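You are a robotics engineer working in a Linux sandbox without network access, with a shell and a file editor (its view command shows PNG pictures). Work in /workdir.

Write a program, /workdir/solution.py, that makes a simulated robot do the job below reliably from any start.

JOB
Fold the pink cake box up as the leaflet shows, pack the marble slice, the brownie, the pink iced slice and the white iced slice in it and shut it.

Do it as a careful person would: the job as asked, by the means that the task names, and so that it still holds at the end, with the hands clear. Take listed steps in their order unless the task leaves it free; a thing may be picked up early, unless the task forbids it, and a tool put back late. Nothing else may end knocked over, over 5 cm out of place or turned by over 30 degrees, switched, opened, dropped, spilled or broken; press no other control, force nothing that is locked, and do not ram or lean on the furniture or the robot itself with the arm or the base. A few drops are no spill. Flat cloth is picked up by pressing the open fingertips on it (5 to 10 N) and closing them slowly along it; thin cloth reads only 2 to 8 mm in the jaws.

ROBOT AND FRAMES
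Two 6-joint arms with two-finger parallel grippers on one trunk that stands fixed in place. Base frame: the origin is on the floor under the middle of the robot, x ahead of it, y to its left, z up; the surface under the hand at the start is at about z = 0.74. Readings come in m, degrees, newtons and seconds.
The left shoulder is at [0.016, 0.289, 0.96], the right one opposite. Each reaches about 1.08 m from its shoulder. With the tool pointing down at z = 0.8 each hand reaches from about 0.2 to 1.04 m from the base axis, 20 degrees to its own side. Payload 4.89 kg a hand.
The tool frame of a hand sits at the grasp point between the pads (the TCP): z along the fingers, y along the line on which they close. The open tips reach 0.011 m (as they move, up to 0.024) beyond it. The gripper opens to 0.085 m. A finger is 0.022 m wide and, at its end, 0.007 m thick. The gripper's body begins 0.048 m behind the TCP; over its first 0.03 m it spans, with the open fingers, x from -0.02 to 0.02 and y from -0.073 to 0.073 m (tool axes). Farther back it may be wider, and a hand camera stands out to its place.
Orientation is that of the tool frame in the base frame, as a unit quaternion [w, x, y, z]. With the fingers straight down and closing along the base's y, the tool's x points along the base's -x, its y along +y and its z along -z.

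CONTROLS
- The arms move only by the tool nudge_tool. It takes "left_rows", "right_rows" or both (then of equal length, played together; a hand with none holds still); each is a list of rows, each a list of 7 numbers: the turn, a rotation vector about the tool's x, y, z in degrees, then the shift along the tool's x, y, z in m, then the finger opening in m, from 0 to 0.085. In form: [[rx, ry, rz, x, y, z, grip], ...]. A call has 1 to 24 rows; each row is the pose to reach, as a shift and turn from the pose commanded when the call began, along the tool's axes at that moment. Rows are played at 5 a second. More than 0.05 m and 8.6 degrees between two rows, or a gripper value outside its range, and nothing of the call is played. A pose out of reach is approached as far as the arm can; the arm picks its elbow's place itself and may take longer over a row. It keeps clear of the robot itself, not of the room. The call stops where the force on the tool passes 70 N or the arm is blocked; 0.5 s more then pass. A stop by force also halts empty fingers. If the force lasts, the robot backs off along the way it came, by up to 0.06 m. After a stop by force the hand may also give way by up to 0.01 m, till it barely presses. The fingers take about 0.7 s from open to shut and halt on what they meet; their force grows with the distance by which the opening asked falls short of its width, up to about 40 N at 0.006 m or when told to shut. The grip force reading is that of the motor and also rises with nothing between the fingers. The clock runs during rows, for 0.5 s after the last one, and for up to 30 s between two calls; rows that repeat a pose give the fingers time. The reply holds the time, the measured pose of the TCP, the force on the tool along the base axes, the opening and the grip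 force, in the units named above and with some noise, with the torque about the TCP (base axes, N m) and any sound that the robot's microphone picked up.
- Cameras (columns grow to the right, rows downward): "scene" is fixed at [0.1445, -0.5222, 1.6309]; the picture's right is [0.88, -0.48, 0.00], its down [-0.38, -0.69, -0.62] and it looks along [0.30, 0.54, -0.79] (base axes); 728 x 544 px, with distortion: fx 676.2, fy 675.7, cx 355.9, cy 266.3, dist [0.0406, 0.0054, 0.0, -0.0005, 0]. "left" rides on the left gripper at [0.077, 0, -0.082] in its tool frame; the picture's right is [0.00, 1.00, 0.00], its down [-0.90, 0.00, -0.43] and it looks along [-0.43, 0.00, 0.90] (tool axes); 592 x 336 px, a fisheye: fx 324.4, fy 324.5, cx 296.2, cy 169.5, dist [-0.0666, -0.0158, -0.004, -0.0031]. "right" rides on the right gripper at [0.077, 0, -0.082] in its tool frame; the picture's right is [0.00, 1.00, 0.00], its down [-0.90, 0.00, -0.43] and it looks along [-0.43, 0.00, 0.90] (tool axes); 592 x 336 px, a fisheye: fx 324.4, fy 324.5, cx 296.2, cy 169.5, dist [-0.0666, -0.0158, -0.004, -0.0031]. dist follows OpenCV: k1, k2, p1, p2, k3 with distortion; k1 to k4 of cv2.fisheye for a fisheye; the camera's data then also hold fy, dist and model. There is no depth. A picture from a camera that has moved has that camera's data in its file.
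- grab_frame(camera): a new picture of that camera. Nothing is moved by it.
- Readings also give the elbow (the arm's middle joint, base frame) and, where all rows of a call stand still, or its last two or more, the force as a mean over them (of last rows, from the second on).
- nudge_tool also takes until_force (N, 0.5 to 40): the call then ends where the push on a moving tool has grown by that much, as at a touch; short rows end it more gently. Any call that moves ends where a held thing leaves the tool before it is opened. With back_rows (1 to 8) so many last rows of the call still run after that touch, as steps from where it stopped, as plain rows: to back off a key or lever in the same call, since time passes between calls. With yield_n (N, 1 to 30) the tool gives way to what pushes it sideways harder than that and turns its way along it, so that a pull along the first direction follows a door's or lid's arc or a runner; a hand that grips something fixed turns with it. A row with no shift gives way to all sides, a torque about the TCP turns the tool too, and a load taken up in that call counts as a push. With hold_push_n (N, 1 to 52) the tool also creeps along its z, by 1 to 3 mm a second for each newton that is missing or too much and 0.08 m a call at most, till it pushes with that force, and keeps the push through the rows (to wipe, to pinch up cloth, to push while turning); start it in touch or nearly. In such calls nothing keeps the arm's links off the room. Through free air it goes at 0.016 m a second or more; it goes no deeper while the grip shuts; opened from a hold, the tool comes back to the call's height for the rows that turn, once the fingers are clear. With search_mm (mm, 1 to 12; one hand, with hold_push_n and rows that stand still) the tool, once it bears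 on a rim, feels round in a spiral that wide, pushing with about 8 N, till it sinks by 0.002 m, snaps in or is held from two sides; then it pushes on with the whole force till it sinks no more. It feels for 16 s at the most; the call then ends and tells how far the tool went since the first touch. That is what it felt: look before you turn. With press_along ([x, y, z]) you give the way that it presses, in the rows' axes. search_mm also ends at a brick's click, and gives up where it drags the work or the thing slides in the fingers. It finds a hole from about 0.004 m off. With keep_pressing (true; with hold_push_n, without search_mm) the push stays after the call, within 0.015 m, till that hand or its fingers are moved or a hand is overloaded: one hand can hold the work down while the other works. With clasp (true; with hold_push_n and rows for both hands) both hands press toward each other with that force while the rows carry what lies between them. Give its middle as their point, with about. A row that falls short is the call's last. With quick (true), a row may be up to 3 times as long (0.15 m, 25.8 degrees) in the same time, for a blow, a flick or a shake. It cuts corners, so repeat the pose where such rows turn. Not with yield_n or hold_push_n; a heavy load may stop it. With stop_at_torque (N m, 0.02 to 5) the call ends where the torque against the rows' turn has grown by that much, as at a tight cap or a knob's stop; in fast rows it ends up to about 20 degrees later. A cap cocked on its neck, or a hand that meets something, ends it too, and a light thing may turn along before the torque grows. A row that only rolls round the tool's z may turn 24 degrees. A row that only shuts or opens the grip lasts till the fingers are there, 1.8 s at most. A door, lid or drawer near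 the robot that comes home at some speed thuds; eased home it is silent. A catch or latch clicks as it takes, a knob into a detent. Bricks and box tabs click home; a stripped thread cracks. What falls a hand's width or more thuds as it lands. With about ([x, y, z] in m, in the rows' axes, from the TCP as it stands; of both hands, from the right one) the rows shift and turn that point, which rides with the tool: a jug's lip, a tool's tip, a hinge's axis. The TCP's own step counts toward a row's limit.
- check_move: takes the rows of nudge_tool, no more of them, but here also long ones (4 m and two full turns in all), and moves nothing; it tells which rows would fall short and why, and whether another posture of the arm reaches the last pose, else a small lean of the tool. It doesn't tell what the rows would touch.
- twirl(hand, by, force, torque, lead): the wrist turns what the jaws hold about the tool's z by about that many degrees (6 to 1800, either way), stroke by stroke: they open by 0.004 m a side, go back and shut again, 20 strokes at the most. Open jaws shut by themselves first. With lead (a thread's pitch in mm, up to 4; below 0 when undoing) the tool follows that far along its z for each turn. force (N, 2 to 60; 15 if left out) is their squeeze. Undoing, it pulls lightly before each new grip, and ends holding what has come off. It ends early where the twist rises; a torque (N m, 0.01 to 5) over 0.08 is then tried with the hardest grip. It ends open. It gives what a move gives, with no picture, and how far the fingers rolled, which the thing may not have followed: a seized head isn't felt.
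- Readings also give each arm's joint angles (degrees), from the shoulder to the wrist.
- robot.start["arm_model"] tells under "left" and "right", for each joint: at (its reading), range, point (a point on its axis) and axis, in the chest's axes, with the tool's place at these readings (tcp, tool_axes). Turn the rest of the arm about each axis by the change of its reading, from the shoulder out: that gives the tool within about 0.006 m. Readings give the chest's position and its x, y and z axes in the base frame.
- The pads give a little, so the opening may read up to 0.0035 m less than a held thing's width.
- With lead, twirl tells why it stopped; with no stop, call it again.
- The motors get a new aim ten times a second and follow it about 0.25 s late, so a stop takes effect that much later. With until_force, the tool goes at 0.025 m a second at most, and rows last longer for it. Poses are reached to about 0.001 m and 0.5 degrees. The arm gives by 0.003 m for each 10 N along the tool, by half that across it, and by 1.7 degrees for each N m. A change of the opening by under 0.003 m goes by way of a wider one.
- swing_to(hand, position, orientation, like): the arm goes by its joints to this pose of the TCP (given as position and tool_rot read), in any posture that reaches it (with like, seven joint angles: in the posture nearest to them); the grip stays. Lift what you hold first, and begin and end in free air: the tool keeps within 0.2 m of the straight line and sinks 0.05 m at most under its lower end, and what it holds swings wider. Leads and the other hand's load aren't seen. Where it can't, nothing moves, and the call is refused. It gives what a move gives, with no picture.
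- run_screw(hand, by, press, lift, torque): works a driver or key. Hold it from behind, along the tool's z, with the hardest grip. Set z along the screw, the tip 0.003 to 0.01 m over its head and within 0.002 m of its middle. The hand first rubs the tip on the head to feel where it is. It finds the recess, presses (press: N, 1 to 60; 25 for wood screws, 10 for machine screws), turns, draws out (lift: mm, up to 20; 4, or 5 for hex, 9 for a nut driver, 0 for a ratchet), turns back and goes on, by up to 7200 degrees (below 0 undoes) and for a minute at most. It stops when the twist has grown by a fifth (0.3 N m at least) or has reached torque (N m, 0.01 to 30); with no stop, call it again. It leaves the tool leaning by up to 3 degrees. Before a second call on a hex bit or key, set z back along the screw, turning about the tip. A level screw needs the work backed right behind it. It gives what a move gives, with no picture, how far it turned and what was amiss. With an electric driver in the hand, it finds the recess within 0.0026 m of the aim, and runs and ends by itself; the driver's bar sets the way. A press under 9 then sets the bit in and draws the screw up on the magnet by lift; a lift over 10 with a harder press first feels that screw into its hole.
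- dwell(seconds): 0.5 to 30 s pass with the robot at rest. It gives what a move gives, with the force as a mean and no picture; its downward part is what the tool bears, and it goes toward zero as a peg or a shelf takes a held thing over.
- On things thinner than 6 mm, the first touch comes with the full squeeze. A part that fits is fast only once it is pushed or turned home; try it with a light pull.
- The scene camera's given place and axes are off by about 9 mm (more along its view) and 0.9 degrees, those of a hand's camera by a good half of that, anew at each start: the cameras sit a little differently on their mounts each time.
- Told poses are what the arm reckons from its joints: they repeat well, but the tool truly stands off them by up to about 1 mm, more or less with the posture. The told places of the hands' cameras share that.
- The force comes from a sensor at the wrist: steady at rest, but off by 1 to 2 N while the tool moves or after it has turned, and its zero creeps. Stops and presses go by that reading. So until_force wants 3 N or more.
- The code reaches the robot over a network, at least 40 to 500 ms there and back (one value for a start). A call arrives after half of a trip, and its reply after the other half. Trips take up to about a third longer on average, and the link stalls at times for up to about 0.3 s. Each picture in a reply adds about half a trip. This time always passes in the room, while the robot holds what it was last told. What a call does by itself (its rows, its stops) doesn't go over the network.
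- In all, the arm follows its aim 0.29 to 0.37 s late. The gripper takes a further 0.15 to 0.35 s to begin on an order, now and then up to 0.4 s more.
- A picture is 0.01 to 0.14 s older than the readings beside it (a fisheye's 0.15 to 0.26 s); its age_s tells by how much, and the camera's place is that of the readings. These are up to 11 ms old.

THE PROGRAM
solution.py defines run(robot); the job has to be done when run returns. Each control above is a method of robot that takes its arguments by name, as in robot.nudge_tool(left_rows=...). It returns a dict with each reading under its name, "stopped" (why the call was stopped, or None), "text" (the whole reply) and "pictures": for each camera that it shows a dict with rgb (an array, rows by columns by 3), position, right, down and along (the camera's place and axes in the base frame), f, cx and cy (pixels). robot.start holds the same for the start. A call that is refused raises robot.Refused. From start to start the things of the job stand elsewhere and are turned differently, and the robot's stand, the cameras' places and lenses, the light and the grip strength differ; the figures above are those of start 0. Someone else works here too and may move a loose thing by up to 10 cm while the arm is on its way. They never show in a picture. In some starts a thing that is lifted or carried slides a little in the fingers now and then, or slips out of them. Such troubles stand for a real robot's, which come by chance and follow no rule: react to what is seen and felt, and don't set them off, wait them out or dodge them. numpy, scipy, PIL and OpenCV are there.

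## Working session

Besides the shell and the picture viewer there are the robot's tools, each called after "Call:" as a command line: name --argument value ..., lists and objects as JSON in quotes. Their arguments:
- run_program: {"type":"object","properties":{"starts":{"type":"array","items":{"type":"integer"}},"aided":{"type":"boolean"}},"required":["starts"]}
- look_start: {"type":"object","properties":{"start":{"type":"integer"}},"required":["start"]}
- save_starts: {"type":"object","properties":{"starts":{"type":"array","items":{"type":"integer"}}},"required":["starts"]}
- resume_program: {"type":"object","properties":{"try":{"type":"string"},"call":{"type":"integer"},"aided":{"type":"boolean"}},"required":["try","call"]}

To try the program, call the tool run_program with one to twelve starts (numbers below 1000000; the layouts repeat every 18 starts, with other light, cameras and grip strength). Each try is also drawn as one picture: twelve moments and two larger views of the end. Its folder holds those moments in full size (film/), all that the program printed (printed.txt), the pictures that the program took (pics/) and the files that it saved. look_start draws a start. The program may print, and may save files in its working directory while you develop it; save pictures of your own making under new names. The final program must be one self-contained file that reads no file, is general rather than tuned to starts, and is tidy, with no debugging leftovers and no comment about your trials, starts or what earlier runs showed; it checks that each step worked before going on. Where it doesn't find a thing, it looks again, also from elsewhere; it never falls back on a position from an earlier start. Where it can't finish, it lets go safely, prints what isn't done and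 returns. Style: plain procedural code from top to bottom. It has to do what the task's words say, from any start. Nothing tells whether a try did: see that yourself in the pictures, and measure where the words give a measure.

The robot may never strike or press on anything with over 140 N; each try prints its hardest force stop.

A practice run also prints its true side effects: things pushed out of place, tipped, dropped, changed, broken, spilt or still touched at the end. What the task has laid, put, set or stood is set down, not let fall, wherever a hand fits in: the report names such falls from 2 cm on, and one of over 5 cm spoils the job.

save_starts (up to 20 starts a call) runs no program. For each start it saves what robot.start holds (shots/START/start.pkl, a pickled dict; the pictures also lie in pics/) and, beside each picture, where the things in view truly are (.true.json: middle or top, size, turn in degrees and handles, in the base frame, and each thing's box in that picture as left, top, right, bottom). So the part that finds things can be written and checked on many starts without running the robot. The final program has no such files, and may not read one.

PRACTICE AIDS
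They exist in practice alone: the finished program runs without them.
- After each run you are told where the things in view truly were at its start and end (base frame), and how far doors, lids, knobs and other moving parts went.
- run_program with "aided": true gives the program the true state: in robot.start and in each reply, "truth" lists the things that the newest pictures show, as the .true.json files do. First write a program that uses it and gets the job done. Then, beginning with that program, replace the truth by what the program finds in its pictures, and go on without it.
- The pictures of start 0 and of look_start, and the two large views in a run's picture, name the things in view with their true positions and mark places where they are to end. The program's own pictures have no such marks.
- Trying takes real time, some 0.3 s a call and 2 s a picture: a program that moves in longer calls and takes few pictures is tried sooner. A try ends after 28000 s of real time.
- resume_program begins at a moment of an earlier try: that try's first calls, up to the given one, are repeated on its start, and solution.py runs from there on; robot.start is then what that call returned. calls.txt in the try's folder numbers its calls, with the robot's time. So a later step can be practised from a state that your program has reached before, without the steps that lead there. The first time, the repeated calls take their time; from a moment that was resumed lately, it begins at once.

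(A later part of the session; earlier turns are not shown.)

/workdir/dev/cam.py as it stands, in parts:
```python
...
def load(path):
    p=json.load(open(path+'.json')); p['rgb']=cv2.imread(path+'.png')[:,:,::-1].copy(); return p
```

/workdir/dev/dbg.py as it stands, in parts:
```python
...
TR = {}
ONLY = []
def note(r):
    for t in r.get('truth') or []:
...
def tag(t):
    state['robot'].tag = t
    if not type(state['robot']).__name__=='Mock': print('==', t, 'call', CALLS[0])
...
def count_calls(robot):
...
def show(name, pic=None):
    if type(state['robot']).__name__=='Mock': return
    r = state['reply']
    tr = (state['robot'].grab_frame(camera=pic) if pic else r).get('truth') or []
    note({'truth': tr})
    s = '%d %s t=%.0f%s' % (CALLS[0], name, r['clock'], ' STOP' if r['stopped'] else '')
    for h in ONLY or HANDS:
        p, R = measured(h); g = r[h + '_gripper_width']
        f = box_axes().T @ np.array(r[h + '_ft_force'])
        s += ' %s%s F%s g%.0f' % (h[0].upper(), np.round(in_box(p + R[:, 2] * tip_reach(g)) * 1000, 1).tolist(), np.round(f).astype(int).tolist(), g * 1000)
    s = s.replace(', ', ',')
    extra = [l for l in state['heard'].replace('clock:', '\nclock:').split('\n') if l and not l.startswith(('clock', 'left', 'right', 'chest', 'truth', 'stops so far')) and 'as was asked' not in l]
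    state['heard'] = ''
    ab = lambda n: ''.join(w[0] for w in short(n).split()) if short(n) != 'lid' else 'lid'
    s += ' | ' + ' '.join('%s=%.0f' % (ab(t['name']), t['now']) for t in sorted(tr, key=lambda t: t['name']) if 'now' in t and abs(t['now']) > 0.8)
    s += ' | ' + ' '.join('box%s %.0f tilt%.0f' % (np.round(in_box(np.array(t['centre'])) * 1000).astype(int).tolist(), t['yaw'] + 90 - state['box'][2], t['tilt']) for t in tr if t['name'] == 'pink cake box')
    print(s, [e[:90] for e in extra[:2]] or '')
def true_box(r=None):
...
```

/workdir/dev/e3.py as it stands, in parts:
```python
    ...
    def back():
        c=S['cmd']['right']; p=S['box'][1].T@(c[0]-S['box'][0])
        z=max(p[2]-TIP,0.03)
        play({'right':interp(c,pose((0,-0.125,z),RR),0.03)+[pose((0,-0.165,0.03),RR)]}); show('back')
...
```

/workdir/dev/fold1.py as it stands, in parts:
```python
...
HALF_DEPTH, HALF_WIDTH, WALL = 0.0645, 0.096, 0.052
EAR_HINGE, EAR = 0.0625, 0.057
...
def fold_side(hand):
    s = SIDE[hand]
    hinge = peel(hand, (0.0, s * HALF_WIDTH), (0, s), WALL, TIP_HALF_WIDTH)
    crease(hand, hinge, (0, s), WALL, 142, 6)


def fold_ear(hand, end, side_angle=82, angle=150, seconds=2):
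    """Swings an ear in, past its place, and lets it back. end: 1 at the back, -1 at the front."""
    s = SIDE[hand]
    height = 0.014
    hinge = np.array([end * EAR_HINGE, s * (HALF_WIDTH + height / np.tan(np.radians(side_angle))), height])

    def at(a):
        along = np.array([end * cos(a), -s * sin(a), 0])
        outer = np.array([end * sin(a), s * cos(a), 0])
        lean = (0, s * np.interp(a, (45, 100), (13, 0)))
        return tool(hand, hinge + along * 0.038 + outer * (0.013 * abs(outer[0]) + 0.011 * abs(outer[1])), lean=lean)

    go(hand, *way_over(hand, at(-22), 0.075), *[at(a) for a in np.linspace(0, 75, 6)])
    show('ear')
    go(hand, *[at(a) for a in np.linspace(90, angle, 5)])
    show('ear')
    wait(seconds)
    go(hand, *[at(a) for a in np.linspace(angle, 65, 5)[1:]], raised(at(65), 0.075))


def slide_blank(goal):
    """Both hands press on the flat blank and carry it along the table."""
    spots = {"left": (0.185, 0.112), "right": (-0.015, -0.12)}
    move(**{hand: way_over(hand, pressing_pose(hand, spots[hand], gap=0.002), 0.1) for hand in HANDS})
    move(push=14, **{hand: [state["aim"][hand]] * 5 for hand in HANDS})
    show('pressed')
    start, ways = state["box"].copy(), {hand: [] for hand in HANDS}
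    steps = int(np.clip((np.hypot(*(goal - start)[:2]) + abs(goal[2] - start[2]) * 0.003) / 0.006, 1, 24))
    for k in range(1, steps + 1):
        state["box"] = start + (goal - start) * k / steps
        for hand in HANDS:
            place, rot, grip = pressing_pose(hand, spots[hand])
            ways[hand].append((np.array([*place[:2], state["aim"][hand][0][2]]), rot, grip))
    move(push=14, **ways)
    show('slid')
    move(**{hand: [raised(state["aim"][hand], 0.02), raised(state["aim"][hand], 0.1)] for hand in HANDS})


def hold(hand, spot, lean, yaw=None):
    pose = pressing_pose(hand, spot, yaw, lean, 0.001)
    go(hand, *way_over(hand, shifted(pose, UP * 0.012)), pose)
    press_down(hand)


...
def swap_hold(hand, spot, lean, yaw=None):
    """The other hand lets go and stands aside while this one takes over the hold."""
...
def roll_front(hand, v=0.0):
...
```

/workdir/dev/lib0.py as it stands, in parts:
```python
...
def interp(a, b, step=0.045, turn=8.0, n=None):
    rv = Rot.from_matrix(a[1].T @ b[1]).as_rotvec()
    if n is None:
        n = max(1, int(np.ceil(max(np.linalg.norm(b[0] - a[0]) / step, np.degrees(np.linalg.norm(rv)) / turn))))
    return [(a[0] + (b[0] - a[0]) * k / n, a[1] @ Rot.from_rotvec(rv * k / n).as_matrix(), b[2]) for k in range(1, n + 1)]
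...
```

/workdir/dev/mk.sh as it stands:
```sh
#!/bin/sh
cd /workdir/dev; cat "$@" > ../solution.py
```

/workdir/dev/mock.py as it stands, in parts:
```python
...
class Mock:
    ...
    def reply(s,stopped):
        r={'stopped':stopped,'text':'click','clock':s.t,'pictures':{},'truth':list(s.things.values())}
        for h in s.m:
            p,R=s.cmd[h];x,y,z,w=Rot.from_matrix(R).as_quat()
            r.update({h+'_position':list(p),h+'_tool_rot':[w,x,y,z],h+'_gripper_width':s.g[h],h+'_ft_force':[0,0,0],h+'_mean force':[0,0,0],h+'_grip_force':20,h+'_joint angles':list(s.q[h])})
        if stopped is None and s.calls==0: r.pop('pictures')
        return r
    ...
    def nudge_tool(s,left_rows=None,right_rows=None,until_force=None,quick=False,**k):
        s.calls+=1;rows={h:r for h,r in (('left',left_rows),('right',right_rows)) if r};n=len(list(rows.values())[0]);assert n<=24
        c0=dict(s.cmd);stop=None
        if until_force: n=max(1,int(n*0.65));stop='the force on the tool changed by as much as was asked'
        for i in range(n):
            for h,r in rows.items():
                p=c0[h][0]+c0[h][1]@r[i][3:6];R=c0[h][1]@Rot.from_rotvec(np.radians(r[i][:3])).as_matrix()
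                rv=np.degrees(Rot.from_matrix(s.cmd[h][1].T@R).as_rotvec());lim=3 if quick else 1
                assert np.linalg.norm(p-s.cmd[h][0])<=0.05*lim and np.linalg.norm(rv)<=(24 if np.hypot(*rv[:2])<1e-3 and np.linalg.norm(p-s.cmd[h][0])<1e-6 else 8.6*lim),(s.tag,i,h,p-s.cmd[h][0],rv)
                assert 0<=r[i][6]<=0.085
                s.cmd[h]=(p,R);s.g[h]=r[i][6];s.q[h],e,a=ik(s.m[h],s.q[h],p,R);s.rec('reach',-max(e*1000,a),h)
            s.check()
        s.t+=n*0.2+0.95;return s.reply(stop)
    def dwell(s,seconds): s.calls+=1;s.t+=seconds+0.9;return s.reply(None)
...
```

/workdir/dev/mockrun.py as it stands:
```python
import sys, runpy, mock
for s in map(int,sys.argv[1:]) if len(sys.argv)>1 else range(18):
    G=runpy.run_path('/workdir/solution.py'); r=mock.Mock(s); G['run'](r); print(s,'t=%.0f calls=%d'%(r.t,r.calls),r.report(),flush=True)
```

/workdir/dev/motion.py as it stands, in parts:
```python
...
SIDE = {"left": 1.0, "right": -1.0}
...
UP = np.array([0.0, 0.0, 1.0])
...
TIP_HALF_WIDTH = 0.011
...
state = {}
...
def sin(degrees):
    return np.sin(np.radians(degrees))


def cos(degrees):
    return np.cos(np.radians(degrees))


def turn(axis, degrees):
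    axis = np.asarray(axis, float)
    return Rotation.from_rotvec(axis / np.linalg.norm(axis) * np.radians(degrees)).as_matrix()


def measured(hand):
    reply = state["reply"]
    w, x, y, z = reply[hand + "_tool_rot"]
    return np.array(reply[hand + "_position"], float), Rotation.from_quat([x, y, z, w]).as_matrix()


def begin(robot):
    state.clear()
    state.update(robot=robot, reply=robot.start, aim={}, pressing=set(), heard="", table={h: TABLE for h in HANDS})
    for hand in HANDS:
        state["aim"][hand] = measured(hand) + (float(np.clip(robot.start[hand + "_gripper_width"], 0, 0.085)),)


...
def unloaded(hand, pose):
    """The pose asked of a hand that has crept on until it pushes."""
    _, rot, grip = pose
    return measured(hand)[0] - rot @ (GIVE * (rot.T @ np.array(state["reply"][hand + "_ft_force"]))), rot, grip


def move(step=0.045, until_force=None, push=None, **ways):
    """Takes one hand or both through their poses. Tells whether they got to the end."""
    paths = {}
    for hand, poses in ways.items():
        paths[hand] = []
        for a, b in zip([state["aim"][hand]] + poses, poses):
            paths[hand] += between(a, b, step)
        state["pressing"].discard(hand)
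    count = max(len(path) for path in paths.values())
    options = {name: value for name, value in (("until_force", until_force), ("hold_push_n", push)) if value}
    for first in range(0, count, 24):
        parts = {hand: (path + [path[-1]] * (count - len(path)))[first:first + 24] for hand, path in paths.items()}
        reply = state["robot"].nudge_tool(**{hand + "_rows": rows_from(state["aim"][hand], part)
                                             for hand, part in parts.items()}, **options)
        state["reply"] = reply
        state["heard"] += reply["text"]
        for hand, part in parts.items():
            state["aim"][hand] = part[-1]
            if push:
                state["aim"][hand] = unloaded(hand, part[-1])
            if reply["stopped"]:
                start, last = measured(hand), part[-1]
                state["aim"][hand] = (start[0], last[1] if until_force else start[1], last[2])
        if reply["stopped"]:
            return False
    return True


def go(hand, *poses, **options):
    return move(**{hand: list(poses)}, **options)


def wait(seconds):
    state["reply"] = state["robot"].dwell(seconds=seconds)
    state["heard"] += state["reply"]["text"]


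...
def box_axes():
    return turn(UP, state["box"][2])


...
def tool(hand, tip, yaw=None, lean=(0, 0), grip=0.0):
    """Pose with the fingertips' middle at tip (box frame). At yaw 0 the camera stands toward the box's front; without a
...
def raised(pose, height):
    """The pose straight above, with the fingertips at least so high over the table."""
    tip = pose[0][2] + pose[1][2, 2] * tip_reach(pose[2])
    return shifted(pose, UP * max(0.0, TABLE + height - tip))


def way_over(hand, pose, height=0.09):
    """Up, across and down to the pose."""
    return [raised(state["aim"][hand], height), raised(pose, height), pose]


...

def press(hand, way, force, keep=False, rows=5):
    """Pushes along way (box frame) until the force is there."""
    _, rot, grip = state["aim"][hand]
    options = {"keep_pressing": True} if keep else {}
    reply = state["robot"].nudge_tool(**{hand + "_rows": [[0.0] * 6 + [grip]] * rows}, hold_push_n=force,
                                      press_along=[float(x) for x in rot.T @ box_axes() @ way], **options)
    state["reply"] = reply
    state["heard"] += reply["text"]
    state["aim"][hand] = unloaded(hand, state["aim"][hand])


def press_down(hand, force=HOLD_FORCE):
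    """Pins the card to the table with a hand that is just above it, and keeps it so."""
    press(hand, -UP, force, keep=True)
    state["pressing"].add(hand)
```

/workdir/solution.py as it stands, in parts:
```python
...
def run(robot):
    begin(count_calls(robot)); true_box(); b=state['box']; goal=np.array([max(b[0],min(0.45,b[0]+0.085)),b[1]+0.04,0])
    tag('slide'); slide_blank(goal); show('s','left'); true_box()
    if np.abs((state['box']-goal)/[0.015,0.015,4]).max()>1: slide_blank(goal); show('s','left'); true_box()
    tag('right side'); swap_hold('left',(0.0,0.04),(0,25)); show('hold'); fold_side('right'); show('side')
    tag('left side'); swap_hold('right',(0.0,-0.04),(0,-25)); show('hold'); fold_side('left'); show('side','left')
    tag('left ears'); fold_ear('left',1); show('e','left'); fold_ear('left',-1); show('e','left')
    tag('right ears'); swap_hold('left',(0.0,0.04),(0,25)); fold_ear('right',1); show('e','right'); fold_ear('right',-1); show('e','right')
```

```bash
cd /workdir/dev && head -9 ../runs/017_start16/printed.txt | cut -c1-200; python - <<'E'
s=open('motion.py').read()
s=s.replace('''            if push:
                state["aim"][hand] = unloaded(hand, part[-1])
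''','''            free = np.linalg.norm(reply[hand + "_ft_force"]) < 4.5
            if push:
                state["aim"][hand] = unloaded(hand, part[-1])
            elif free and np.linalg.norm(measured(hand)[0] - part[-1][0]) > 0.002:
                state["aim"][hand] = (measured(hand)[0], *part[-1][1:])
''')
open('motion.py','w').write(s)
s=open('fold1.py').read()
i=s.index('def fold_ear'); j=s.index('def slide_blank')
s=s[:i]+'''def fold_ear(hand, end, angle=152, seconds=2):
    """Swings an ear in, past its place, and lets it back. end: 1 at the back, -1 at the front. The finger slides up
    and toward the hinge, which keeps the side from leaning in and the ear's tip off the floor."""
    s = SIDE[hand]

    def at(a):
        radius, height = np.interp(a, (20, 110), (0.045, 0.035)), np.interp(a, (30, 110), (0.010, 0.021))
        hinge = np.array([end * EAR_HINGE, s * (HALF_WIDTH + 0.003), height])
        spin = -end * s * (max(a, 0) / 2 - 10)
        corner = turn(UP, spin) @ (end * 0.013, s * TIP_HALF_WIDTH, 0)
        lean = (0, s * np.interp(a, (45, 100), (13, 0)))
        return tool(hand, hinge + radius * np.array([end * cos(a), -s * sin(a), 0]) + corner, spin - 90 * s, lean)

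    go(hand, *way_over(hand, at(-15), 0.075), *[at(a) for a in np.linspace(0, 75, 6)])
    show('ear')
    go(hand, *[at(a) for a in np.linspace(90, angle, 5)])
    show('ear')
    wait(seconds)
    go(hand, *[at(a) for a in np.linspace(angle, 60, 7)[1:]], raised(at(60), 0.075))


'''+s[j:]
open('fold1.py','w').write(s)
E
cat > m2.py <<'E'
def run(robot):
    begin(count_calls(robot)); true_box(); b=state['box']; goal=np.array([max(b[0],min(0.45,b[0]+0.085)),b[1]+0.04,0])
    for k in range(3):
        if np.abs((state['box']-goal)/[0.015,0.015,4]).max()>1: tag('slide'); slide_blank(goal); show('s','left'); true_box()
    tag('right side'); swap_hold('left',(0.0,0.04),(0,25)); fold_side('right'); show('side')
    tag('left side'); swap_hold('right',(0.0,-0.04),(0,-25)); fold_side('left'); show('side','left'); ONLY[:]=['left']
    tag('left ears'); fold_ear('left',1); show('e','left'); fold_ear('left',-1); show('e','left'); ONLY[:]=['right']
    tag('right ears'); swap_hold('left',(0.0,0.04),(0,25)); fold_ear('right',1); show('e','right'); fold_ear('right',-1); show('e','right')
E
cp m2.py m2k.py; sed -i "s/show('s','left'); true_box()/show('s','left')/" m2k.py; ./mk.sh motion.py fold1.py dbg.py m2k.py; python mockrun.py | grep '\['; ./mk.sh motion.py fold1.py dbg.py m2.py
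```

```text
== slide call 0
2 pressed t=6 L[184.9,111.9,1.6] F[-1,1,13] g0 R[-14.8,-119.5,1.5] F[-5,-2,13] g0 |  | box[0, 0, 1] 0 tilt0 
3 slid t=12 L[184.4,113.3,1.4] F[-3,4,13] g0 R[-15.4,-120.9,1.6] F[-3,-5,14] g0 |  | box[-8, 0, 1] 3 tilt0 
5 s t=13 L[184.0,112.3,98.6] F[2,0,-1] g0 R[-15.7,-120.5,98.0] F[-1,-2,-2] g0 |  | box[-8, -1, 1] 3 tilt0 
== right side call 5
7 hold t=18 L[-0.5,39.9,5.8] F[-4,-2,30] g0 R[-0.9,-171.1,107.4] F[-1,-2,-1] g0 |  | box[0, 0, 1] 0 tilt0 
9 table t=21 STOP L[-0.5,39.9,5.8] F[-3,-2,30] g0 R[-1.0,-164.7,0.0] F[1,0,-1] g0 |  | box[0, 0, 1] 0 tilt0 
11 edge t=24 L[-0.4,40.0,5.8] F[-3,-2,29] g0 R[-0.8,-158.3,0.1] F[0,-7,2] g0 |  | box[0, 1, 1] 0 tilt0 
12 peeled t=26 L[-0.3,40.0,5.8] F[-2,-1,29] g0 R[-0.7,-144.7,34.9] F[2,-9,5] g0 | rs=42 | box[0, 1, 1] 0 tilt0 
0 t=118 calls=44 [left ears: self 21 (left)]
1 t=118 calls=44 [left ears: self 18 (left)]
4 t=120 calls=44 [left ears: self 13 (left), joint 5 (left4)]
5 t=118 calls=44 [left ears: self -0 (left), joint 2 (left4)]
6 t=119 calls=44 [left ears: self 16 (left)]
9 t=117 calls=44 [left ears: self 13 (left), joint 5 (left4)]
10 t=117 calls=44 [left ears: self 25 (left)]
11 t=117 calls=44 [left ears: self 16 (left)]
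12 t=118 calls=44 [left ears: self 13 (left), joint 5 (left4)]
13 t=116 calls=44 [left ears: self 13 (left), joint 5 (left4)]
15 t=116 calls=44 [left ears: self 14 (left), joint 5 (left4)]
16 t=120 calls=44 [left ears: self 10 (left), joint 4 (left4)]
17 t=119 calls=44 [left ears: self 14 (left), joint 5 (left4)]
```

Call:
run_program --starts '[0]' --aided true

```text
start 0: the program ran to its end; ended at 124 s after 50 calls; force stops 0; side effects: slice box is still touched; picture: runs/018_start0/film.png
truly, at the start (base frame, m): pink cake box middle [0.409, 0.124, 0.741], turned -104.0 degrees; marble slice middle [0.393, -0.274, 0.755], turned -45.0 degrees; pink cake box inside top [0.41, 0.124, 0.742], turned -104.0 degrees; brownie middle [0.453, -0.333, 0.755], turned -45.0 degrees; pink iced slice middle [0.523, -0.262, 0.755], turned -45.0 degrees; white iced slice middle [0.463, -0.203, 0.755], turned -45.0 degrees; pink cake box lid middle [0.581, 0.08, 0.741], turned to -0.0 degrees (shut 90.0, open 0.0); cake finger tray middle [0.458, -0.268, 0.745], turned -45.0 degrees; pink cake box lid flap middle [0.662, 0.059, 0.741], turned to -0.0 degrees (shut 90.0, open 0.0); pink cake box left lid wing middle [0.612, 0.188, 0.741], turned to 0.0 degrees (shut 90.0, open 0.0); pink cake box back wall middle [0.497, 0.102, 0.741], turned to -0.0 degrees (shut 90.0, open 0.0); pink cake box right lid wing middle [0.556, -0.029, 0.741], turned to 0.0 degrees (shut 90.0, open 0.0); pink cake box left back ear middle [0.527, 0.22, 0.741], turned to 0.0 degrees (shut 90.0, open 0.0); pink cake box right back ear middle [0.466, -0.016, 0.741], turned to 0.0 degrees (shut 90.0, open 0.0); pink cake box left side middle [0.44, 0.243, 0.741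], turned to -0.0 degrees (shut 90.0, open 0.0); box leaflet middle [0.9, 0.09, 0.873], turned -88.0 degrees
truly, at the end (base frame, m): pink cake box middle [0.45, 0.163, 0.741], turned -91.0 degrees; marble slice middle [0.393, -0.274, 0.755], turned -45.0 degrees; pink cake box inside top [0.451, 0.163, 0.742], turned -91.0 degrees; brownie middle [0.453, -0.333, 0.755], turned -45.0 degrees; pink iced slice middle [0.523, -0.262, 0.755], turned -45.0 degrees; white iced slice middle [0.463, -0.203, 0.755], turned -45.0 degrees; pink cake box left side middle [0.452, 0.266, 0.766], turned to 73.7 degrees (shut 90.0, open 0.0); pink cake box left front ear middle [0.378, 0.242, 0.773], turned to 67.2 degrees (shut 90.0, open 0.0); pink cake box left back ear middle [0.524, 0.24, 0.773], turned to 67.4 degrees (shut 90.0, open 0.0); pink cake box front wall middle [0.359, 0.165, 0.741], turned to 0.0 degrees (shut 90.0, open 0.0); pink cake box back wall middle [0.54, 0.161, 0.741], turned to 0.1 degrees (shut 90.0, open 0.0); pink cake box right front ear middle [0.356, 0.043, 0.741], turned to 0.1 degrees (shut 90.0, open 0.0); pink cake box wall top middle [0.331, 0.165, 0.741], turned to -0.0 degrees (shut 90.0, open 0.0); pink cake box inner wall middle [0.303, 0.166, 0.741], turned to -0.0 degrees (shut 90.0, open 0.0); pink cake box right side middle [0.448, 0.041, 0.741], turned to 0.5 degrees (shut 90.0, open 0.0); pink cake box lid middle [0.627, 0.16, 0.741], turned to -0.1 degrees (shut 90.0, open 0.0)
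truly, parts that move: pink cake box lid turns from 90 (shut) to 0 (open) degrees: -0 at the start, -0.1 to -0 on the way, -0.1 at the end; pink cake box lid flap turns from 90 (shut) to 0 (open) degrees: -0 at the start, -0 to 0.2 on the way, 0.2 at the end; pink cake box left lid wing turns from 90 (shut) to 0 (open) degrees: 0 at the start, -0.1 to 0 on the way, 0 at the end; pink cake box back wall turns from 90 (shut) to 0 (open) degrees: -0 at the start, -0 to 0.1 on the way, 0.1 at the end; pink cake box right lid wing turns from 90 (shut) to 0 (open) degrees: 0 at the start, 0 to 0.1 on the way, 0.1 at the end; pink cake box left back ear turns from 90 (shut) to 0 (open) degrees: 0 at the start, -4.6 to 143.8 on the way, 67.4 at the end; pink cake box right back ear turns from 90 (shut) to 0 (open) degrees: 0 at the start, 0 to 0.2 on the way, 0.2 at the end; pink cake box left side turns from 90 (shut) to 0 (open) degrees: -0 at the start, -0 to 139.8 on the way, 73.7 at the end
|  | box[-2, -2, 1] -1 tilt0 
== right side call 5
9 table t=22 STOP L[0.7,39.5,5.4] F[-4,-4,31] g0 R[-0.6,-164.9,0.4] F[0,-1,0] g0 |  | box[0, 0, 1] -0 tilt0 
11 edge t=25 L[0.7,39.5,5.4] F[-4,-4,32] g0 R[0.1,-158.9,0.2] F[0,-3,2] g0 |  | box[0, 0, 1] -0 tilt0 
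12 peeled t=28 L[0.8,39.6,5.4] F[-4,-4,31] g0 R[0.2,-144.3,35.1] F[0,-1,0] g0 |  | box[0, 0, 1] -0 tilt0 
13 left at t=29 L[0.8,39.6,5.4] F[-5,-3,31] g0 R[0.3,-174.4,4.5] F[0,-1,1] g0 |  | box[0, 0, 1] -0 tilt0 
14 creased t=33 L[0.8,39.6,5.5] F[-4,-4,28] g0 R[0.3,-74.1,29.8] F[0,-1,0] g0 |  | box[0, 0, 1] -0 tilt0 
16 side t=42 L[1.0,39.7,5.4] F[-5,-4,31] g0 R[0.1,-136.2,75.4] F[0,-1,-1] g0 |  | box[1, 0, 1] -0 tilt0 
== left side call 16
20 table t=50 STOP L[0.0,163.9,0.2] F[-1,0,0] g0 R[1.1,-39.7,6.1] F[-5,-5,29] g0 |  | box[1, 1, 1] -0 tilt0 
22 edge t=54 L[0.4,160.2,0.1] F[-1,9,2] g0 R[1.2,-39.6,6.1] F[-4,-5,29] g0 |  | box[1, 1, 1] -0 tilt0 
23 peeled t=56 L[0.5,144.4,35.7] F[-1,8,5] g0 R[1.3,-39.7,6.1] F[-4,-6,29] g0 | ls=46 | box[1, 1, 1] -0 tilt0 
24 left at t=57 L[-0.8,172.2,4.0] F[0,0,0] g0 R[1.3,-39.7,6.1] F[-5,-5,30] g0 | ls=19 | box[1, 1, 1] -0 tilt0 
25 creased t=61 L[0.2,75.4,29.7] F[-2,3,2] g0 R[1.4,-39.7,6.1] F[-4,-5,28] g0 | lbe=-3 lfe=-3 ls=140 | box[1, 1, 1] -0 tilt0 
28 side t=70 L[-0.4,136.8,74.9] F[0,0,-1] g0 R[1.5,-39.6,6.2] F[-2,-4,30] g0 | lbe=-1 ls=82 | box[1, 1, 1] -0 tilt0 
== left ears call 28
29 ear t=74 L[90.1,65.4,16.1] F[0,0,0] g0 | lbe=72 ls=86 | box[1, 1, 1] -0 tilt0 
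30 ear t=76 L[47.9,75.9,21.2] F[-1,-1,1] g0 | lbe=144 ls=74 | box[1, 1, 1] -0 tilt0 
33 e t=82 L[99.2,70.5,75.0] F[0,-1,0] g0 | lbe=67 ls=74 | box[1, 1, 1] -0 tilt0 
34 ear t=86 L[-88.9,65.9,16.8] F[0,0,-1] g0 | lbe=67 lfe=70 ls=86 | box[1, 1, 1] -0 tilt0 
35 ear t=88 L[-46.6,76.3,21.5] F[1,0,-2] g0 | lbe=67 lfe=141 ls=72 | box[1, 1, 1] -0 tilt0 
38 e t=94 L[-98.6,70.3,75.2] F[1,0,-1] g0 | lbe=67 lfe=67 ls=74 | box[1, 1, 1] -0 tilt0 
== right ears call 38
41 ear t=104 R[89.1,-65.2,15.5] F[1,-1,0] g0 | lbe=67 lfe=67 ls=74 | box[1, 1, 1] -0 tilt0 
42 ear t=105 R[46.8,-75.2,20.6] F[1,-1,1] g0 | lbe=67 lfe=67 ls=74 | box[1, 1, 1] -0 tilt0 
45 e t=111 R[98.3,-70.2,74.5] F[0,-1,-1] g0 | lbe=67 lfe=67 ls=74 | box[2, 1, 1] -0 tilt0 
46 ear t=116 R[-89.4,-65.6,16.4] F[0,0,-1] g0 | lbe=67 lfe=67 ls=74 | box[2, 1, 1] -0 tilt0 
47 ear t=118 R[-47.3,-75.1,20.7] F[-1,1,-1] g0 | lbe=67 lfe=67 ls=74 | box[2, 1, 1] -0 tilt0 
50 e t=124 R[-98.8,-70.0,75.0] F[0,0,-1] g0 | lbe=67 lfe=67 ls=74 | box[2, 1, 1] -0 tilt0
```

```bash
cd /workdir/dev && python - <<'E'
s=open('motion.py').read()
i=s.index('def press(');j=s.index('def press_down')
s=s[:i]+'''def press(hand, way, force, keep=False):
    """Pushes along way (box frame) until the force is there. Tells whether it came."""
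    way, options = box_axes() @ way, {"keep_pressing": True} if keep else {}
    for _ in range(3):
        _, rot, grip = state["aim"][hand]
        reply = state["robot"].nudge_tool(**{hand + "_rows": [[0.0] * 6 + [grip]] * 7}, hold_push_n=force,
                                          press_along=[float(x) for x in rot.T @ way], **options)
        state["reply"] = reply
        state["heard"] += reply["text"]
        state["aim"][hand] = unloaded(hand, state["aim"][hand])
        if -way @ reply[hand + "_ft_force"] > 0.72 * force:
            return True
    return False


'''+s[j:]
open('motion.py','w').write(s)
E
cat > m3.py <<'E'
def run(robot):
    begin(count_calls(robot)); state['box']=np.array([0.449,0.1625,-1.0]); ONLY[:]=['left']; hand='left'; s=1; end=1
    def at(a):
        radius, height = np.interp(a, (20, 110), (0.045, 0.035)), np.interp(a, (30, 110), (0.010, 0.021))
        hinge = np.array([end * EAR_HINGE, s * (HALF_WIDTH + 0.003), height])
        spin = -end * s * (max(a, 0) / 2 - 10)
        corner = turn(UP, spin) @ (end * 0.013, s * TIP_HALF_WIDTH, 0)
        lean = (0, s * np.interp(a, (45, 100), (13, 0)))
        return tool(hand, hinge + radius * np.array([end * cos(a), -s * sin(a), 0]) + corner, spin - 90 * s, lean)
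    show('0'); wait(2); show('w')
    for a in (135,120,105,90,75,60):
        go(hand,at(a)); show(str(a))
    wait(3); show('w')
    for a in (90,60,105,60,120,60):
        go(hand,*[at(x) for x in ((a,) if a>60 else (80,60))]); show(str(a))
    go(hand,raised(at(60),0.075)); show('up'); wait(5); show('w')
E
./mk.sh motion.py fold1.py dbg.py m3.py
```

```text
(no output)
```

Call:
resume_program --try "018_start0" --call 30 --aided true

```text
start 0: the program ran to its end; ended at 108 s after 16 calls; force stops 0; side effects: slice box is still touched; picture: runs/019_start0/film.png
truly, at the start (base frame, m): pink cake box middle [0.409, 0.124, 0.741], turned -104.0 degrees; marble slice middle [0.393, -0.274, 0.755], turned -45.0 degrees; pink cake box inside top [0.41, 0.124, 0.742], turned -104.0 degrees; brownie middle [0.453, -0.333, 0.755], turned -45.0 degrees; pink iced slice middle [0.523, -0.262, 0.755], turned -45.0 degrees; white iced slice middle [0.463, -0.203, 0.755], turned -45.0 degrees; pink cake box lid middle [0.581, 0.08, 0.741], turned to -0.0 degrees (shut 90.0, open 0.0); cake finger tray middle [0.458, -0.268, 0.745], turned -45.0 degrees; pink cake box lid flap middle [0.662, 0.059, 0.741], turned to -0.0 degrees (shut 90.0, open 0.0); pink cake box left lid wing middle [0.612, 0.188, 0.741], turned to 0.0 degrees (shut 90.0, open 0.0); pink cake box back wall middle [0.497, 0.102, 0.741], turned to -0.0 degrees (shut 90.0, open 0.0); pink cake box right lid wing middle [0.556, -0.029, 0.741], turned to 0.0 degrees (shut 90.0, open 0.0); pink cake box left back ear middle [0.527, 0.22, 0.741], turned to 0.0 degrees (shut 90.0, open 0.0); pink cake box right back ear middle [0.466, -0.016, 0.741], turned to 0.0 degrees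 (shut 90.0, open 0.0); pink cake box left side middle [0.44, 0.243, 0.741], turned to -0.0 degrees (shut 90.0, open 0.0); box leaflet middle [0.9, 0.09, 0.873], turned -88.0 degrees
truly, at the end (base frame, m): pink cake box middle [0.449, 0.164, 0.741], turned -91.0 degrees; marble slice middle [0.393, -0.274, 0.755], turned -45.0 degrees; pink cake box inside top [0.451, 0.164, 0.742], turned -91.0 degrees; brownie middle [0.453, -0.333, 0.755], turned -45.0 degrees; pink iced slice middle [0.523, -0.262, 0.755], turned -45.0 degrees; white iced slice middle [0.463, -0.203, 0.755], turned -45.0 degrees; pink cake box left back ear middle [0.524, 0.241, 0.772], turned to 65.2 degrees (shut 90.0, open 0.0); pink cake box right side middle [0.448, 0.041, 0.741], turned to 0.5 degrees (shut 90.0, open 0.0); pink cake box back wall middle [0.54, 0.162, 0.741], turned to 0.1 degrees (shut 90.0, open 0.0); pink cake box front wall middle [0.359, 0.165, 0.741], turned to 0.0 degrees (shut 90.0, open 0.0); pink cake box right back ear middle [0.538, 0.041, 0.741], turned to 0.2 degrees (shut 90.0, open 0.0); pink cake box right front ear middle [0.356, 0.043, 0.741], turned to 0.1 degrees (shut 90.0, open 0.0); pink cake box left side middle [0.451, 0.266, 0.766], turned to 74.5 degrees (shut 90.0, open 0.0); pink cake box wall top middle [0.33, 0.165, 0.741], turned to -0.0 degrees (shut 90.0, open 0.0); pink cake box left lid wing middle [0.632, 0.273, 0.741], turned to 0.0 degrees (shut 90.0, open 0.0); pink cake box lid middle [0.627, 0.161, 0.741], turned to -0.1 degrees (shut 90.0, open 0.0)
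truly, parts that move: pink cake box lid turns from 90 (shut) to 0 (open) degrees: -0 at the start, -0.1 to -0 on the way, -0.1 at the end; pink cake box lid flap turns from 90 (shut) to 0 (open) degrees: -0 at the start, -0 to 0.2 on the way, 0.2 at the end; pink cake box left lid wing turns from 90 (shut) to 0 (open) degrees: 0 at the start, -0.1 to 0 on the way, 0 at the end; pink cake box back wall turns from 90 (shut) to 0 (open) degrees: -0 at the start, -0 to 0.2 on the way, 0.1 at the end; pink cake box right lid wing turns from 90 (shut) to 0 (open) degrees: 0 at the start, 0 to 0 on the way, 0 at the end; pink cake box left back ear turns from 90 (shut) to 0 (open) degrees: 0 at the start, -4.6 to 143.8 on the way, 65.2 at the end; pink cake box right back ear turns from 90 (shut) to 0 (open) degrees: 0 at the start, 0 to 0.2 on the way, 0.2 at the end; pink cake box left side turns from 90 (shut) to 0 (open) degrees: -0 at the start, -0 to 139.8 on the way, 74.5 at the end
0 0 t=76 L[46.9,75.7,21.4] F[-1,-1,1] g0 | lbe=144 ls=74 | box[0, 0, 1] 0 tilt0 
1 w t=79 L[46.5,75.5,21.8] F[-1,-1,1] g0 | lbe=143 ls=73 | box[0, 0, 1] 0 tilt0 
2 135 t=80 L[54.0,68.9,20.8] F[-1,-1,0] g0 | lbe=128 ls=73 | box[0, 0, 1] 0 tilt0 
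3 120 t=82 L[61.3,65.2,21.1] F[-1,-1,0] g0 | lbe=114 ls=73 | box[0, 0, 1] 0 tilt0 
4 105 t=83 L[69.6,64.5,20.1] F[-1,-1,0] g0 | lbe=102 ls=73 | box[0, 0, 1] 0 tilt0 
5 90 t=84 L[79.2,62.8,19.1] F[-1,-2,3] g0 | lbe=90 ls=74 | box[0, 0, 1] 0 tilt0 
6 75 t=85 L[89.1,64.6,18.8] F[1,-4,6] g0 | lbe=79 ls=74 | box[0, 0, 1] 0 tilt0 
7 60 t=86 L[99.5,69.2,17.9] F[1,-4,10] g0 | lbe=64 ls=73 | box[0, 0, 1] 0 tilt0 
8 w t=90 L[99.4,69.4,17.9] F[2,-4,9] g0 | lbe=64 ls=73 | box[0, 0, 1] 0 tilt0 
9 90 t=92 L[79.2,63.2,18.5] F[0,-1,1] g0 | lbe=92 ls=75 | box[0, 0, 1] 0 tilt0 
10 60 t=93 L[99.6,69.8,17.3] F[1,-4,9] g0 | lbe=65 ls=74 | box[0, 0, 1] 0 tilt0 
11 105 t=95 L[70.0,63.8,20.1] F[-1,0,0] g0 | lbe=101 ls=74 | box[0, 0, 1] 0 tilt0 
12 60 t=97 L[99.6,69.7,17.8] F[1,-3,9] g0 | lbe=63 ls=74 | box[0, 0, 1] 0 tilt0 
13 120 t=98 L[61.4,65.5,21.0] F[-1,0,0] g0 | lbe=114 ls=73 | box[0, 0, 1] 0 tilt0 
14 60 t=101 L[99.5,70.0,17.4] F[2,-3,8] g0 | lbe=64 ls=75 | box[0, 0, 1] 0 tilt0 
15 up t=102 L[98.1,69.9,74.6] F[0,-1,-1] g0 | lbe=65 ls=74 | box[0, 1, 1] 0 tilt0 
16 w t=108 L[98.2,69.8,74.5] F[0,0,0] g0 | lbe=65 ls=74 | box[0, 1, 1] 0 tilt0
```

```bash
cd /workdir/dev && python - <<'E'
s=open('fold1.py').read()
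i=s.index('def fold_ear'); j=s.index('def slide_blank')
s=s[:i]+'''def fold_ear(hand, end, angle=154, seconds=1):
    """Swings an ear in, past its place, with the fingers' narrow side. end: 1 at the back, -1 at the front."""
    s = SIDE[hand]

    def at(a):
        radius, height = np.interp(a, (20, 110), (0.047, 0.042)), np.interp(a, (30, 100), (0.021, 0.029))
        hinge = np.array([end * EAR_HINGE, s * (HALF_WIDTH + np.interp(a, (90, 150), (0.003, 0.008))), height])
        facing = np.clip(a, 15, 142)
        along, outer = np.array([end * cos(a), -s * sin(a), 0]), np.array([end * sin(a), s * cos(a), 0])
        stand_off = TIP_HALF_WIDTH * cos(a - facing) + 0.013 * abs(sin(a - facing))
        return tool(hand, hinge + along * radius + outer * stand_off, -s * (180 + end * (facing - 90)))

    go(hand, *way_over(hand, at(-18), 0.075), *[at(a) for a in np.linspace(15, 79, 9)])
    show('ear')
    go(hand, *[at(a) for a in np.linspace(87, angle, 9)])
    show('ear')
    wait(seconds)
    go(hand, *[at(a) for a in np.linspace(angle, 66, 12)[1:]], raised(at(66), 0.08))


def right_side_up(hand):
    """Nudges a side upright again."""
    s = SIDE[hand]
    outside, upright = (tool(hand, (0, s * (HALF_WIDTH + TIP_HALF_WIDTH + gap), 0.036)) for gap in (0.03, 0.0))
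    go(hand, *way_over(hand, outside, 0.08), upright, upright)
    show('nudged')
    go(hand, outside, raised(outside, 0.08))


'''+s[j:]
open('fold1.py','w').write(s)
s=open('motion.py').read()
open('motion.py','w').write(s)
E
cat > m2.py <<'E'
def run(robot):
    begin(count_calls(robot)); true_box(); b=state['box']; goal=np.array([max(b[0],min(0.45,b[0]+0.085)),b[1]+0.04,0])
    for k in range(3):
        if np.abs((state['box']-goal)/[0.015,0.015,4]).max()>1: tag('slide'); slide_blank(goal); show('s','left'); true_box()
    tag('right side'); swap_hold('left',(0.0,0.04),(0,25)); fold_side('right'); show('side')
    tag('left side'); swap_hold('right',(0.0,-0.04),(0,-25)); fold_side('left'); show('side','left'); ONLY[:]=['left']
    tag('left ears'); fold_ear('left',-1); show('e','left'); fold_ear('left',1); show('e','left'); right_side_up('left'); show('e','left'); ONLY[:]=['right']
    tag('right ears'); swap_hold('left',(0.0,0.04),(0,25)); fold_ear('right',-1); show('e','right'); fold_ear('right',1); show('e','right'); right_side_up('right'); show('e','right')
E
cp m2.py m2k.py; sed -i "s/show('s','left'); true_box()/show('s','left')/" m2k.py; sed -i 's/r.update({h+._position/r.update({h+"_position/; s/h+"_position.:/h+"_position":/' mock.py; python - <<'E'
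s=open('mock.py').read()
s=s.replace("        s.t+=n*0.2+0.95;return s.reply(stop)","""        s.t+=n*0.2+0.95;r=s.reply(stop)
        if k.get('hold_push_n') and 'press_along' in k:
            for h in rows: r[h+'_ft_force']=list(-s.cmd[h][1]@k['press_along']*k['hold_push_n']); r[h+'_position']=list(s.cmd[h][0]+s.cmd[h][1]@(np.array([.00015,.00015,.0003])*-np.array(k['press_along'])*k['hold_push_n']))
        return r""")
open('mock.py','w').write(s)
E
./mk.sh motion.py fold1.py dbg.py m2k.py; python mockrun.py | grep '\[' | cut -c1-200; ./mk.sh motion.py fold1.py dbg.py m2.py; python -c "
import pickle;d=pickle.load(open('/workdir/shots/0/start.pkl','rb'));print(d['arm_model']['left']['range'],d['arm_model']['right']['range'])"
```

```text
0 t=144 calls=50 [left ears: reach -81 (left), joint 0 (left7)] [right ears: reach -37 (right), joint 0 (right7)]
1 t=144 calls=50 [left ears: reach -85 (left), joint 0 (left7)] [right ears: reach -35 (right), joint 0 (right7)]
2 t=142 calls=50 [left ears: reach -88 (left), joint 0 (left7)] [right ears: reach -38 (right), joint 0 (right7)]
3 t=146 calls=50 [left ears: reach -108 (left), joint 0 (left7)] [right ears: reach -29 (right), joint 0 (right7)]
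4 t=146 calls=50 [left ears: reach -96 (left), joint 0 (left7)] [right ears: reach -32 (right), joint 0 (right7)]
5 t=145 calls=50 [left ears: reach -91 (left), joint 0 (left7)] [right ears: reach -32 (right), joint 0 (right7)]
6 t=145 calls=50 [left ears: reach -108 (left), self 24 (left), joint 0 (left7)] [right ears: reach -28 (right), joint 0 (right7)]
7 t=142 calls=50 [left ears: reach -91 (left), joint 0 (left7)] [right ears: reach -37 (right), joint 0 (right7)]
8 t=146 calls=50 [left ears: reach -67 (left), joint 0 (left7)] [right ears: reach -44 (right), joint 0 (right7)]
9 t=144 calls=50 [left ears: reach -99 (left), joint 0 (left7)] [right ears: reach -31 (right), joint 0 (right7)]
10 t=144 calls=50 [left ears: reach -99 (left), joint 0 (left7)] [right ears: reach -31 (right), joint 0 (right7)]
11 t=144 calls=50 [left ears: reach -87 (left), joint 0 (left7)] [right ears: reach -34 (right), joint 0 (right7)]
12 t=144 calls=50 [left ears: reach -102 (left), joint 0 (left7)] [right ears: reach -30 (right), joint 0 (right7)]
13 t=143 calls=50 [left ears: reach -94 (left), joint 0 (left7)] [right ears: reach -32 (right), joint 0 (right7)]
14 t=144 calls=50 [left ears: reach -71 (left), joint 0 (left7)] [right ears: reach -42 (right), joint 0 (right7)]
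15 t=143 calls=50 [left ears: reach -91 (left), joint 0 (left7)] [right ears: reach -33 (right), joint 0 (right7)]
16 t=146 calls=50 [left ears: reach -85 (left), joint 0 (left7)] [right ears: reach -35 (right), joint 0 (right7)]
17 t=145 calls=50 [left ears: reach -93 (left), joint 0 (left7)] [right ears: reach -32 (right), joint 0 (right7)]
[[-170.0, 170.0], [-95.0, 112.0], [0.0, 0.0], [2.0, 164.0], [-66.0, 273.0], [-170.0, 170.0], [-175.0, 175.0]] [[-170.0, 170.0], [-95.0, 112.0], [0.0, 0.0], [2.0, 164.0], [-66.0, 273.0], [-170.0, 170.0], [-175.0, 175.0]]
```

```bash
cd /workdir/dev && python - <<'E'
s=open('fold1.py').read()
i=s.index('def fold_ear'); j=s.index('def right_side_up')
s=s[:i]+'''def fold_ear(hand, end, angle=154, seconds=1):
    """Swings an ear in, past its place, and lets it back. end: 1 at the back, -1 at the front. The finger slides up on
    the way, which keeps the ear's tip off the floor."""
    s = SIDE[hand]

    def at(a, height):
        hinge = np.array([end * EAR_HINGE, s * (HALF_WIDTH + np.interp(a, (90, 150), (0.003, 0.009))), height])
        along, outer = np.array([end * cos(a), -s * sin(a), 0]), np.array([end * sin(a), s * cos(a), 0])
        radius = np.interp(a, (0, 90, 150), (0.048, 0.036, 0.038))
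        return tool(hand, hinge + along * radius + outer * (TIP_HALF_WIDTH * abs(cos(a)) + 0.016 * abs(sin(a))))

    go(hand, *way_over(hand, at(-18, 0.022), 0.08), *[at(a, np.interp(a, (30, 105), (0.022, 0.036))) for a in np.linspace(0, 75, 6)])
    show('ear')
    go(hand, *[at(a, np.interp(a, (30, 105), (0.022, 0.036))) for a in np.linspace(90, angle, 5)])
    show('ear')
    wait(seconds)
    go(hand, *[at(a, 0.037) for a in np.linspace(angle, 60, 7)[1:]], raised(at(60, 0.037), 0.08))


'''+s[j:]
open('fold1.py','w').write(s)
E
./mk.sh motion.py fold1.py dbg.py m2k.py; python mockrun.py | grep '\[' | cut -c1-200; ./mk.sh motion.py fold1.py dbg.py m2.py
```

```text
6 t=121 calls=48 [left ears: self 24 (left)]
```

Call:
run_program --starts '[0]' --aided true

```text
start 0: the program ran to its end; ended at 130 s after 56 calls; force stops 0; side effects: slice box is still touched; picture: runs/020_start0/film.png
truly, at the start (base frame, m): pink cake box middle [0.409, 0.124, 0.741], turned -104.0 degrees; marble slice middle [0.393, -0.274, 0.755], turned -45.0 degrees; pink cake box inside top [0.41, 0.124, 0.742], turned -104.0 degrees; brownie middle [0.453, -0.333, 0.755], turned -45.0 degrees; pink iced slice middle [0.523, -0.262, 0.755], turned -45.0 degrees; white iced slice middle [0.463, -0.203, 0.755], turned -45.0 degrees; pink cake box lid middle [0.581, 0.08, 0.741], turned to -0.0 degrees (shut 90.0, open 0.0); cake finger tray middle [0.458, -0.268, 0.745], turned -45.0 degrees; pink cake box lid flap middle [0.662, 0.059, 0.741], turned to -0.0 degrees (shut 90.0, open 0.0); pink cake box left lid wing middle [0.612, 0.188, 0.741], turned to 0.0 degrees (shut 90.0, open 0.0); pink cake box back wall middle [0.497, 0.102, 0.741],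 turned to -0.0 degrees (shut 90.0, open 0.0); pink cake box right lid wing middle [0.556, -0.029, 0.741], turned to 0.0 degrees (shut 90.0, open 0.0); pink cake box left back ear middle [0.527, 0.22, 0.741], turned to 0.0 degrees (shut 90.0, open 0.0); pink cake box right back ear middle [0.466, -0.016, 0.741], turned to 0.0 degrees (shut 90.0, open 0.0); pink cake box left side middle [0.44, 0.243, 0.741], turned to -0.0 degrees (shut 90.0, open 0.0); box leaflet middle [0.9, 0.09, 0.873], turned -88.0 degrees
truly, at the end (base frame, m): pink cake box middle [0.451, 0.163, 0.741], turned -91.0 degrees; marble slice middle [0.393, -0.274, 0.755], turned -45.0 degrees; brownie middle [0.453, -0.333, 0.755], turned -45.0 degrees; pink iced slice middle [0.523, -0.262, 0.755], turned -45.0 degrees; white iced slice middle [0.463, -0.203, 0.755], turned -45.0 degrees; pink cake box left side middle [0.453, 0.262, 0.767], turned to 83.7 degrees (shut 90.0, open 0.0); pink cake box left front ear middle [0.385, 0.234, 0.77], turned to 79.8 degrees (shut 90.0, open 0.0); pink cake box left back ear middle [0.518, 0.233, 0.77], turned to 81.2 degrees (shut 90.0, open 0.0); pink cake box right side middle [0.449, 0.064, 0.767], turned to 82.9 degrees (shut 90.0, open 0.0); pink cake box front wall middle [0.36, 0.165, 0.741], turned to 0.0 degrees (shut 90.0, open 0.0); pink cake box back wall middle [0.541, 0.161, 0.741], turned to 0.1 degrees (shut 90.0, open 0.0); pink cake box right front ear middle [0.383, 0.094, 0.77], turned to 80.9 degrees (shut 90.0, open 0.0); pink cake box right back ear middle [0.515, 0.09, 0.77], turned to 82.6 degrees (shut 90.0, open 0.0); pink cake box wall top middle [0.332, 0.165, 0.741], turned to -0.0 degrees (shut 90.0, open 0.0); pink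 cake box inner wall middle [0.304, 0.166, 0.741], turned to -0.0 degrees (shut 90.0, open 0.0); pink cake box lid middle [0.628, 0.16, 0.741], turned to -0.1 degrees (shut 90.0, open 0.0)
truly, parts that move: pink cake box lid turns from 90 (shut) to 0 (open) degrees: -0 at the start, -0.1 to -0 on the way, -0.1 at the end; pink cake box lid flap turns from 90 (shut) to 0 (open) degrees: -0 at the start, -0 to 0.1 on the way, 0.1 at the end; pink cake box left lid wing turns from 90 (shut) to 0 (open) degrees: 0 at the start, -0.1 to 0 on the way, 0 at the end; pink cake box back wall turns from 90 (shut) to 0 (open) degrees: -0 at the start, -0 to 0.2 on the way, 0.1 at the end; pink cake box right lid wing turns from 90 (shut) to 0 (open) degrees: 0 at the start, 0 to 0.1 on the way, 0.1 at the end; pink cake box left back ear turns from 90 (shut) to 0 (open) degrees: 0 at the start, -7.7 to 147.6 on the way, 81.2 at the end; pink cake box right back ear turns from 90 (shut) to 0 (open) degrees: 0 at the start, -4.8 to 149.7 on the way, 82.6 at the end; pink cake box left side turns from 90 (shut) to 0 (open) degrees: -0 at the start, -0 to 141.4 on the way, 83.7 at the end
1, 1] -0 tilt0 
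16 side t=42 L[0.7,39.9,5.3] F[-3,-2,30] g0 R[0.1,-133.3,75.7] F[0,0,-1] g0 | rs=82 | box[0, 1, 1] -0 tilt0 
== left side call 16
20 table t=52 STOP L[-1.2,165.0,0.3] F[1,0,0] g0 R[0.9,-38.7,6.2] F[-3,-2,30] g0 | rs=82 | box[0, 1, 1] -0 tilt0 
22 edge t=56 L[-1.0,160.3,0.1] F[-2,9,3] g0 R[1.1,-38.7,6.2] F[-3,-3,31] g0 | rs=82 | box[0, 1, 1] -0 tilt0 
23 peeled t=58 L[-0.8,145.4,34.2] F[1,6,3] g0 R[1.2,-38.9,6.2] F[-3,-2,30] g0 | ls=46 rs=82 | box[1, 1, 1] -0 tilt0 
24 left at t=60 L[-0.4,173.3,3.8] F[1,0,1] g0 R[1.3,-38.9,6.2] F[-3,-4,31] g0 | ls=19 rs=82 | box[1, 1, 1] -0 tilt0 
25 creased t=63 L[-0.1,74.4,29.8] F[0,3,3] g0 R[1.4,-38.9,6.2] F[-3,-3,30] g0 | lbe=-4 lfe=-4 ls=141 rs=82 | box[1, 1, 1] -0 tilt0 
28 side t=72 L[-1.0,135.2,75.5] F[0,0,0] g0 R[1.6,-38.8,6.0] F[-1,-3,30] g0 | ls=83 rs=82 | box[1, 1, 1] -0 tilt0 
== left ears call 28
29 ear t=76 L[-90.0,65.6,30.2] F[0,0,-1] g0 | lfe=68 ls=89 rs=82 | box[1, 1, 1] -0 tilt0 
30 ear t=78 L[-35.8,71.9,36.3] F[0,0,1] g0 | lfe=144 ls=76 rs=82 | box[1, 1, 1] -0 tilt0 
33 e t=83 L[-99.2,73.2,80.0] F[1,0,0] g0 | lfe=80 ls=75 rs=82 | box[1, 1, 1] -0 tilt0 
34 ear t=87 L[90.0,66.2,30.3] F[1,0,0] g0 | lbe=72 ls=91 rs=82 | box[1, 1, 1] -0 tilt0 
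35 ear t=89 L[35.6,71.9,35.9] F[1,-1,0] g0 | lbe=148 lfe=80 ls=76 rs=82 | box[1, 1, 1] -0 tilt0 
38 e t=93 L[98.7,72.8,79.8] F[0,-1,0] g0 | lbe=81 lfe=80 ls=75 rs=82 | box[1, 1, 1] -0 tilt0 
39 nudged t=96 L[-0.9,108.4,36.2] F[-1,9,2] g0 | lbe=81 lfe=80 ls=92 rs=82 | box[1, 1, 1] -0 tilt0 
41 e t=97 L[0.1,136.2,79.8] F[0,0,0] g0 | lbe=81 lfe=80 ls=84 rs=82 | box[1, 1, 1] -0 tilt0 
== right ears call 41
44 ear t=107 R[-90.3,-66.3,31.0] F[0,0,0] g0 | lbe=81 lfe=80 ls=84 rfe=66 rs=89 | box[1, 1, 1] -0 tilt0 
45 ear t=109 R[-36.1,-72.7,36.9] F[0,0,0] g0 | lbe=81 lfe=80 ls=84 rfe=146 rs=74 | box[1, 1, 1] -0 tilt0 
48 e t=114 R[-98.9,-73.5,80.5] F[0,0,-1] g0 | lbe=81 lfe=80 ls=84 rfe=81 rs=73 | box[1, 1, 1] -0 tilt0 
49 ear t=118 R[90.7,-67.0,30.5] F[1,-1,-1] g0 | lbe=81 lfe=80 ls=84 rbe=69 rs=90 | box[1, 1, 1] -0 tilt0 
50 ear t=120 R[36.2,-72.8,36.1] F[1,0,0] g0 | lbe=81 lfe=80 ls=84 rbe=150 rfe=81 rs=74 | box[2, 1, 1] -0 tilt0 
53 e t=125 R[100.0,-74.1,80.2] F[0,0,0] g0 | lbe=81 lfe=80 ls=84 rbe=83 rfe=81 rs=73 | box[2, 1, 1] -0 tilt0 
54 nudged t=128 R[0.2,-106.5,36.0] F[0,-1,0] g0 | lbe=81 lfe=80 ls=84 rbe=83 rfe=81 rs=91 | box[2, 1, 1] -0 tilt0 
56 e t=129 R[0.1,-136.7,79.3] F[0,0,-1] g0 | lbe=81 lfe=80 ls=84 rbe=83 rfe=81 rs=83 | box[2, 1, 1] -0 tilt0
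```

```bash
cd /workdir/dev && sed -i 's/for gap in (0.03, 0.0))/for gap in (0.03, 0.002))/' fold1.py && python - <<'E'
s=open('dbg.py').read()
s=s.replace("if 'now' in t and abs(t['now']) > 0.8)","if 'now' in t and abs(t['now']) > 0.8 and ab(t['name']) not in HIDE)").replace("ONLY = []","ONLY = []\nHIDE = set()")
open('dbg.py','w').write(s)
E
cat > m3.py <<'E'
def run(robot):
    begin(count_calls(robot)); state['box']=np.array([0.451,0.163,-1.0]); ONLY[:]=['right']; HIDE.update(['lbe','rbe'])
    tag('front'); hold('left',(0.042,0.0),(32,0)); go('right',tool('right',(-0.1,0,0.12))); show('look','right'); true_box(); roll_front('right',0.0); show('end','right')
E
./mk.sh motion.py fold1.py dbg.py m3.py; sed -i 's/true_box(); roll/roll/' ../solution.py; python mockrun.py 0;  ./mk.sh motion.py fold1.py dbg.py m3.py; sed -i "s/show('look','right'); true_box()/show('look','right'); wait(0.5); true_box()/" ../solution.py
```

```text
0 t=39 calls=20 [front: arms 16 (link-1-0.005/link-10.005), stand 6 (right)]
```

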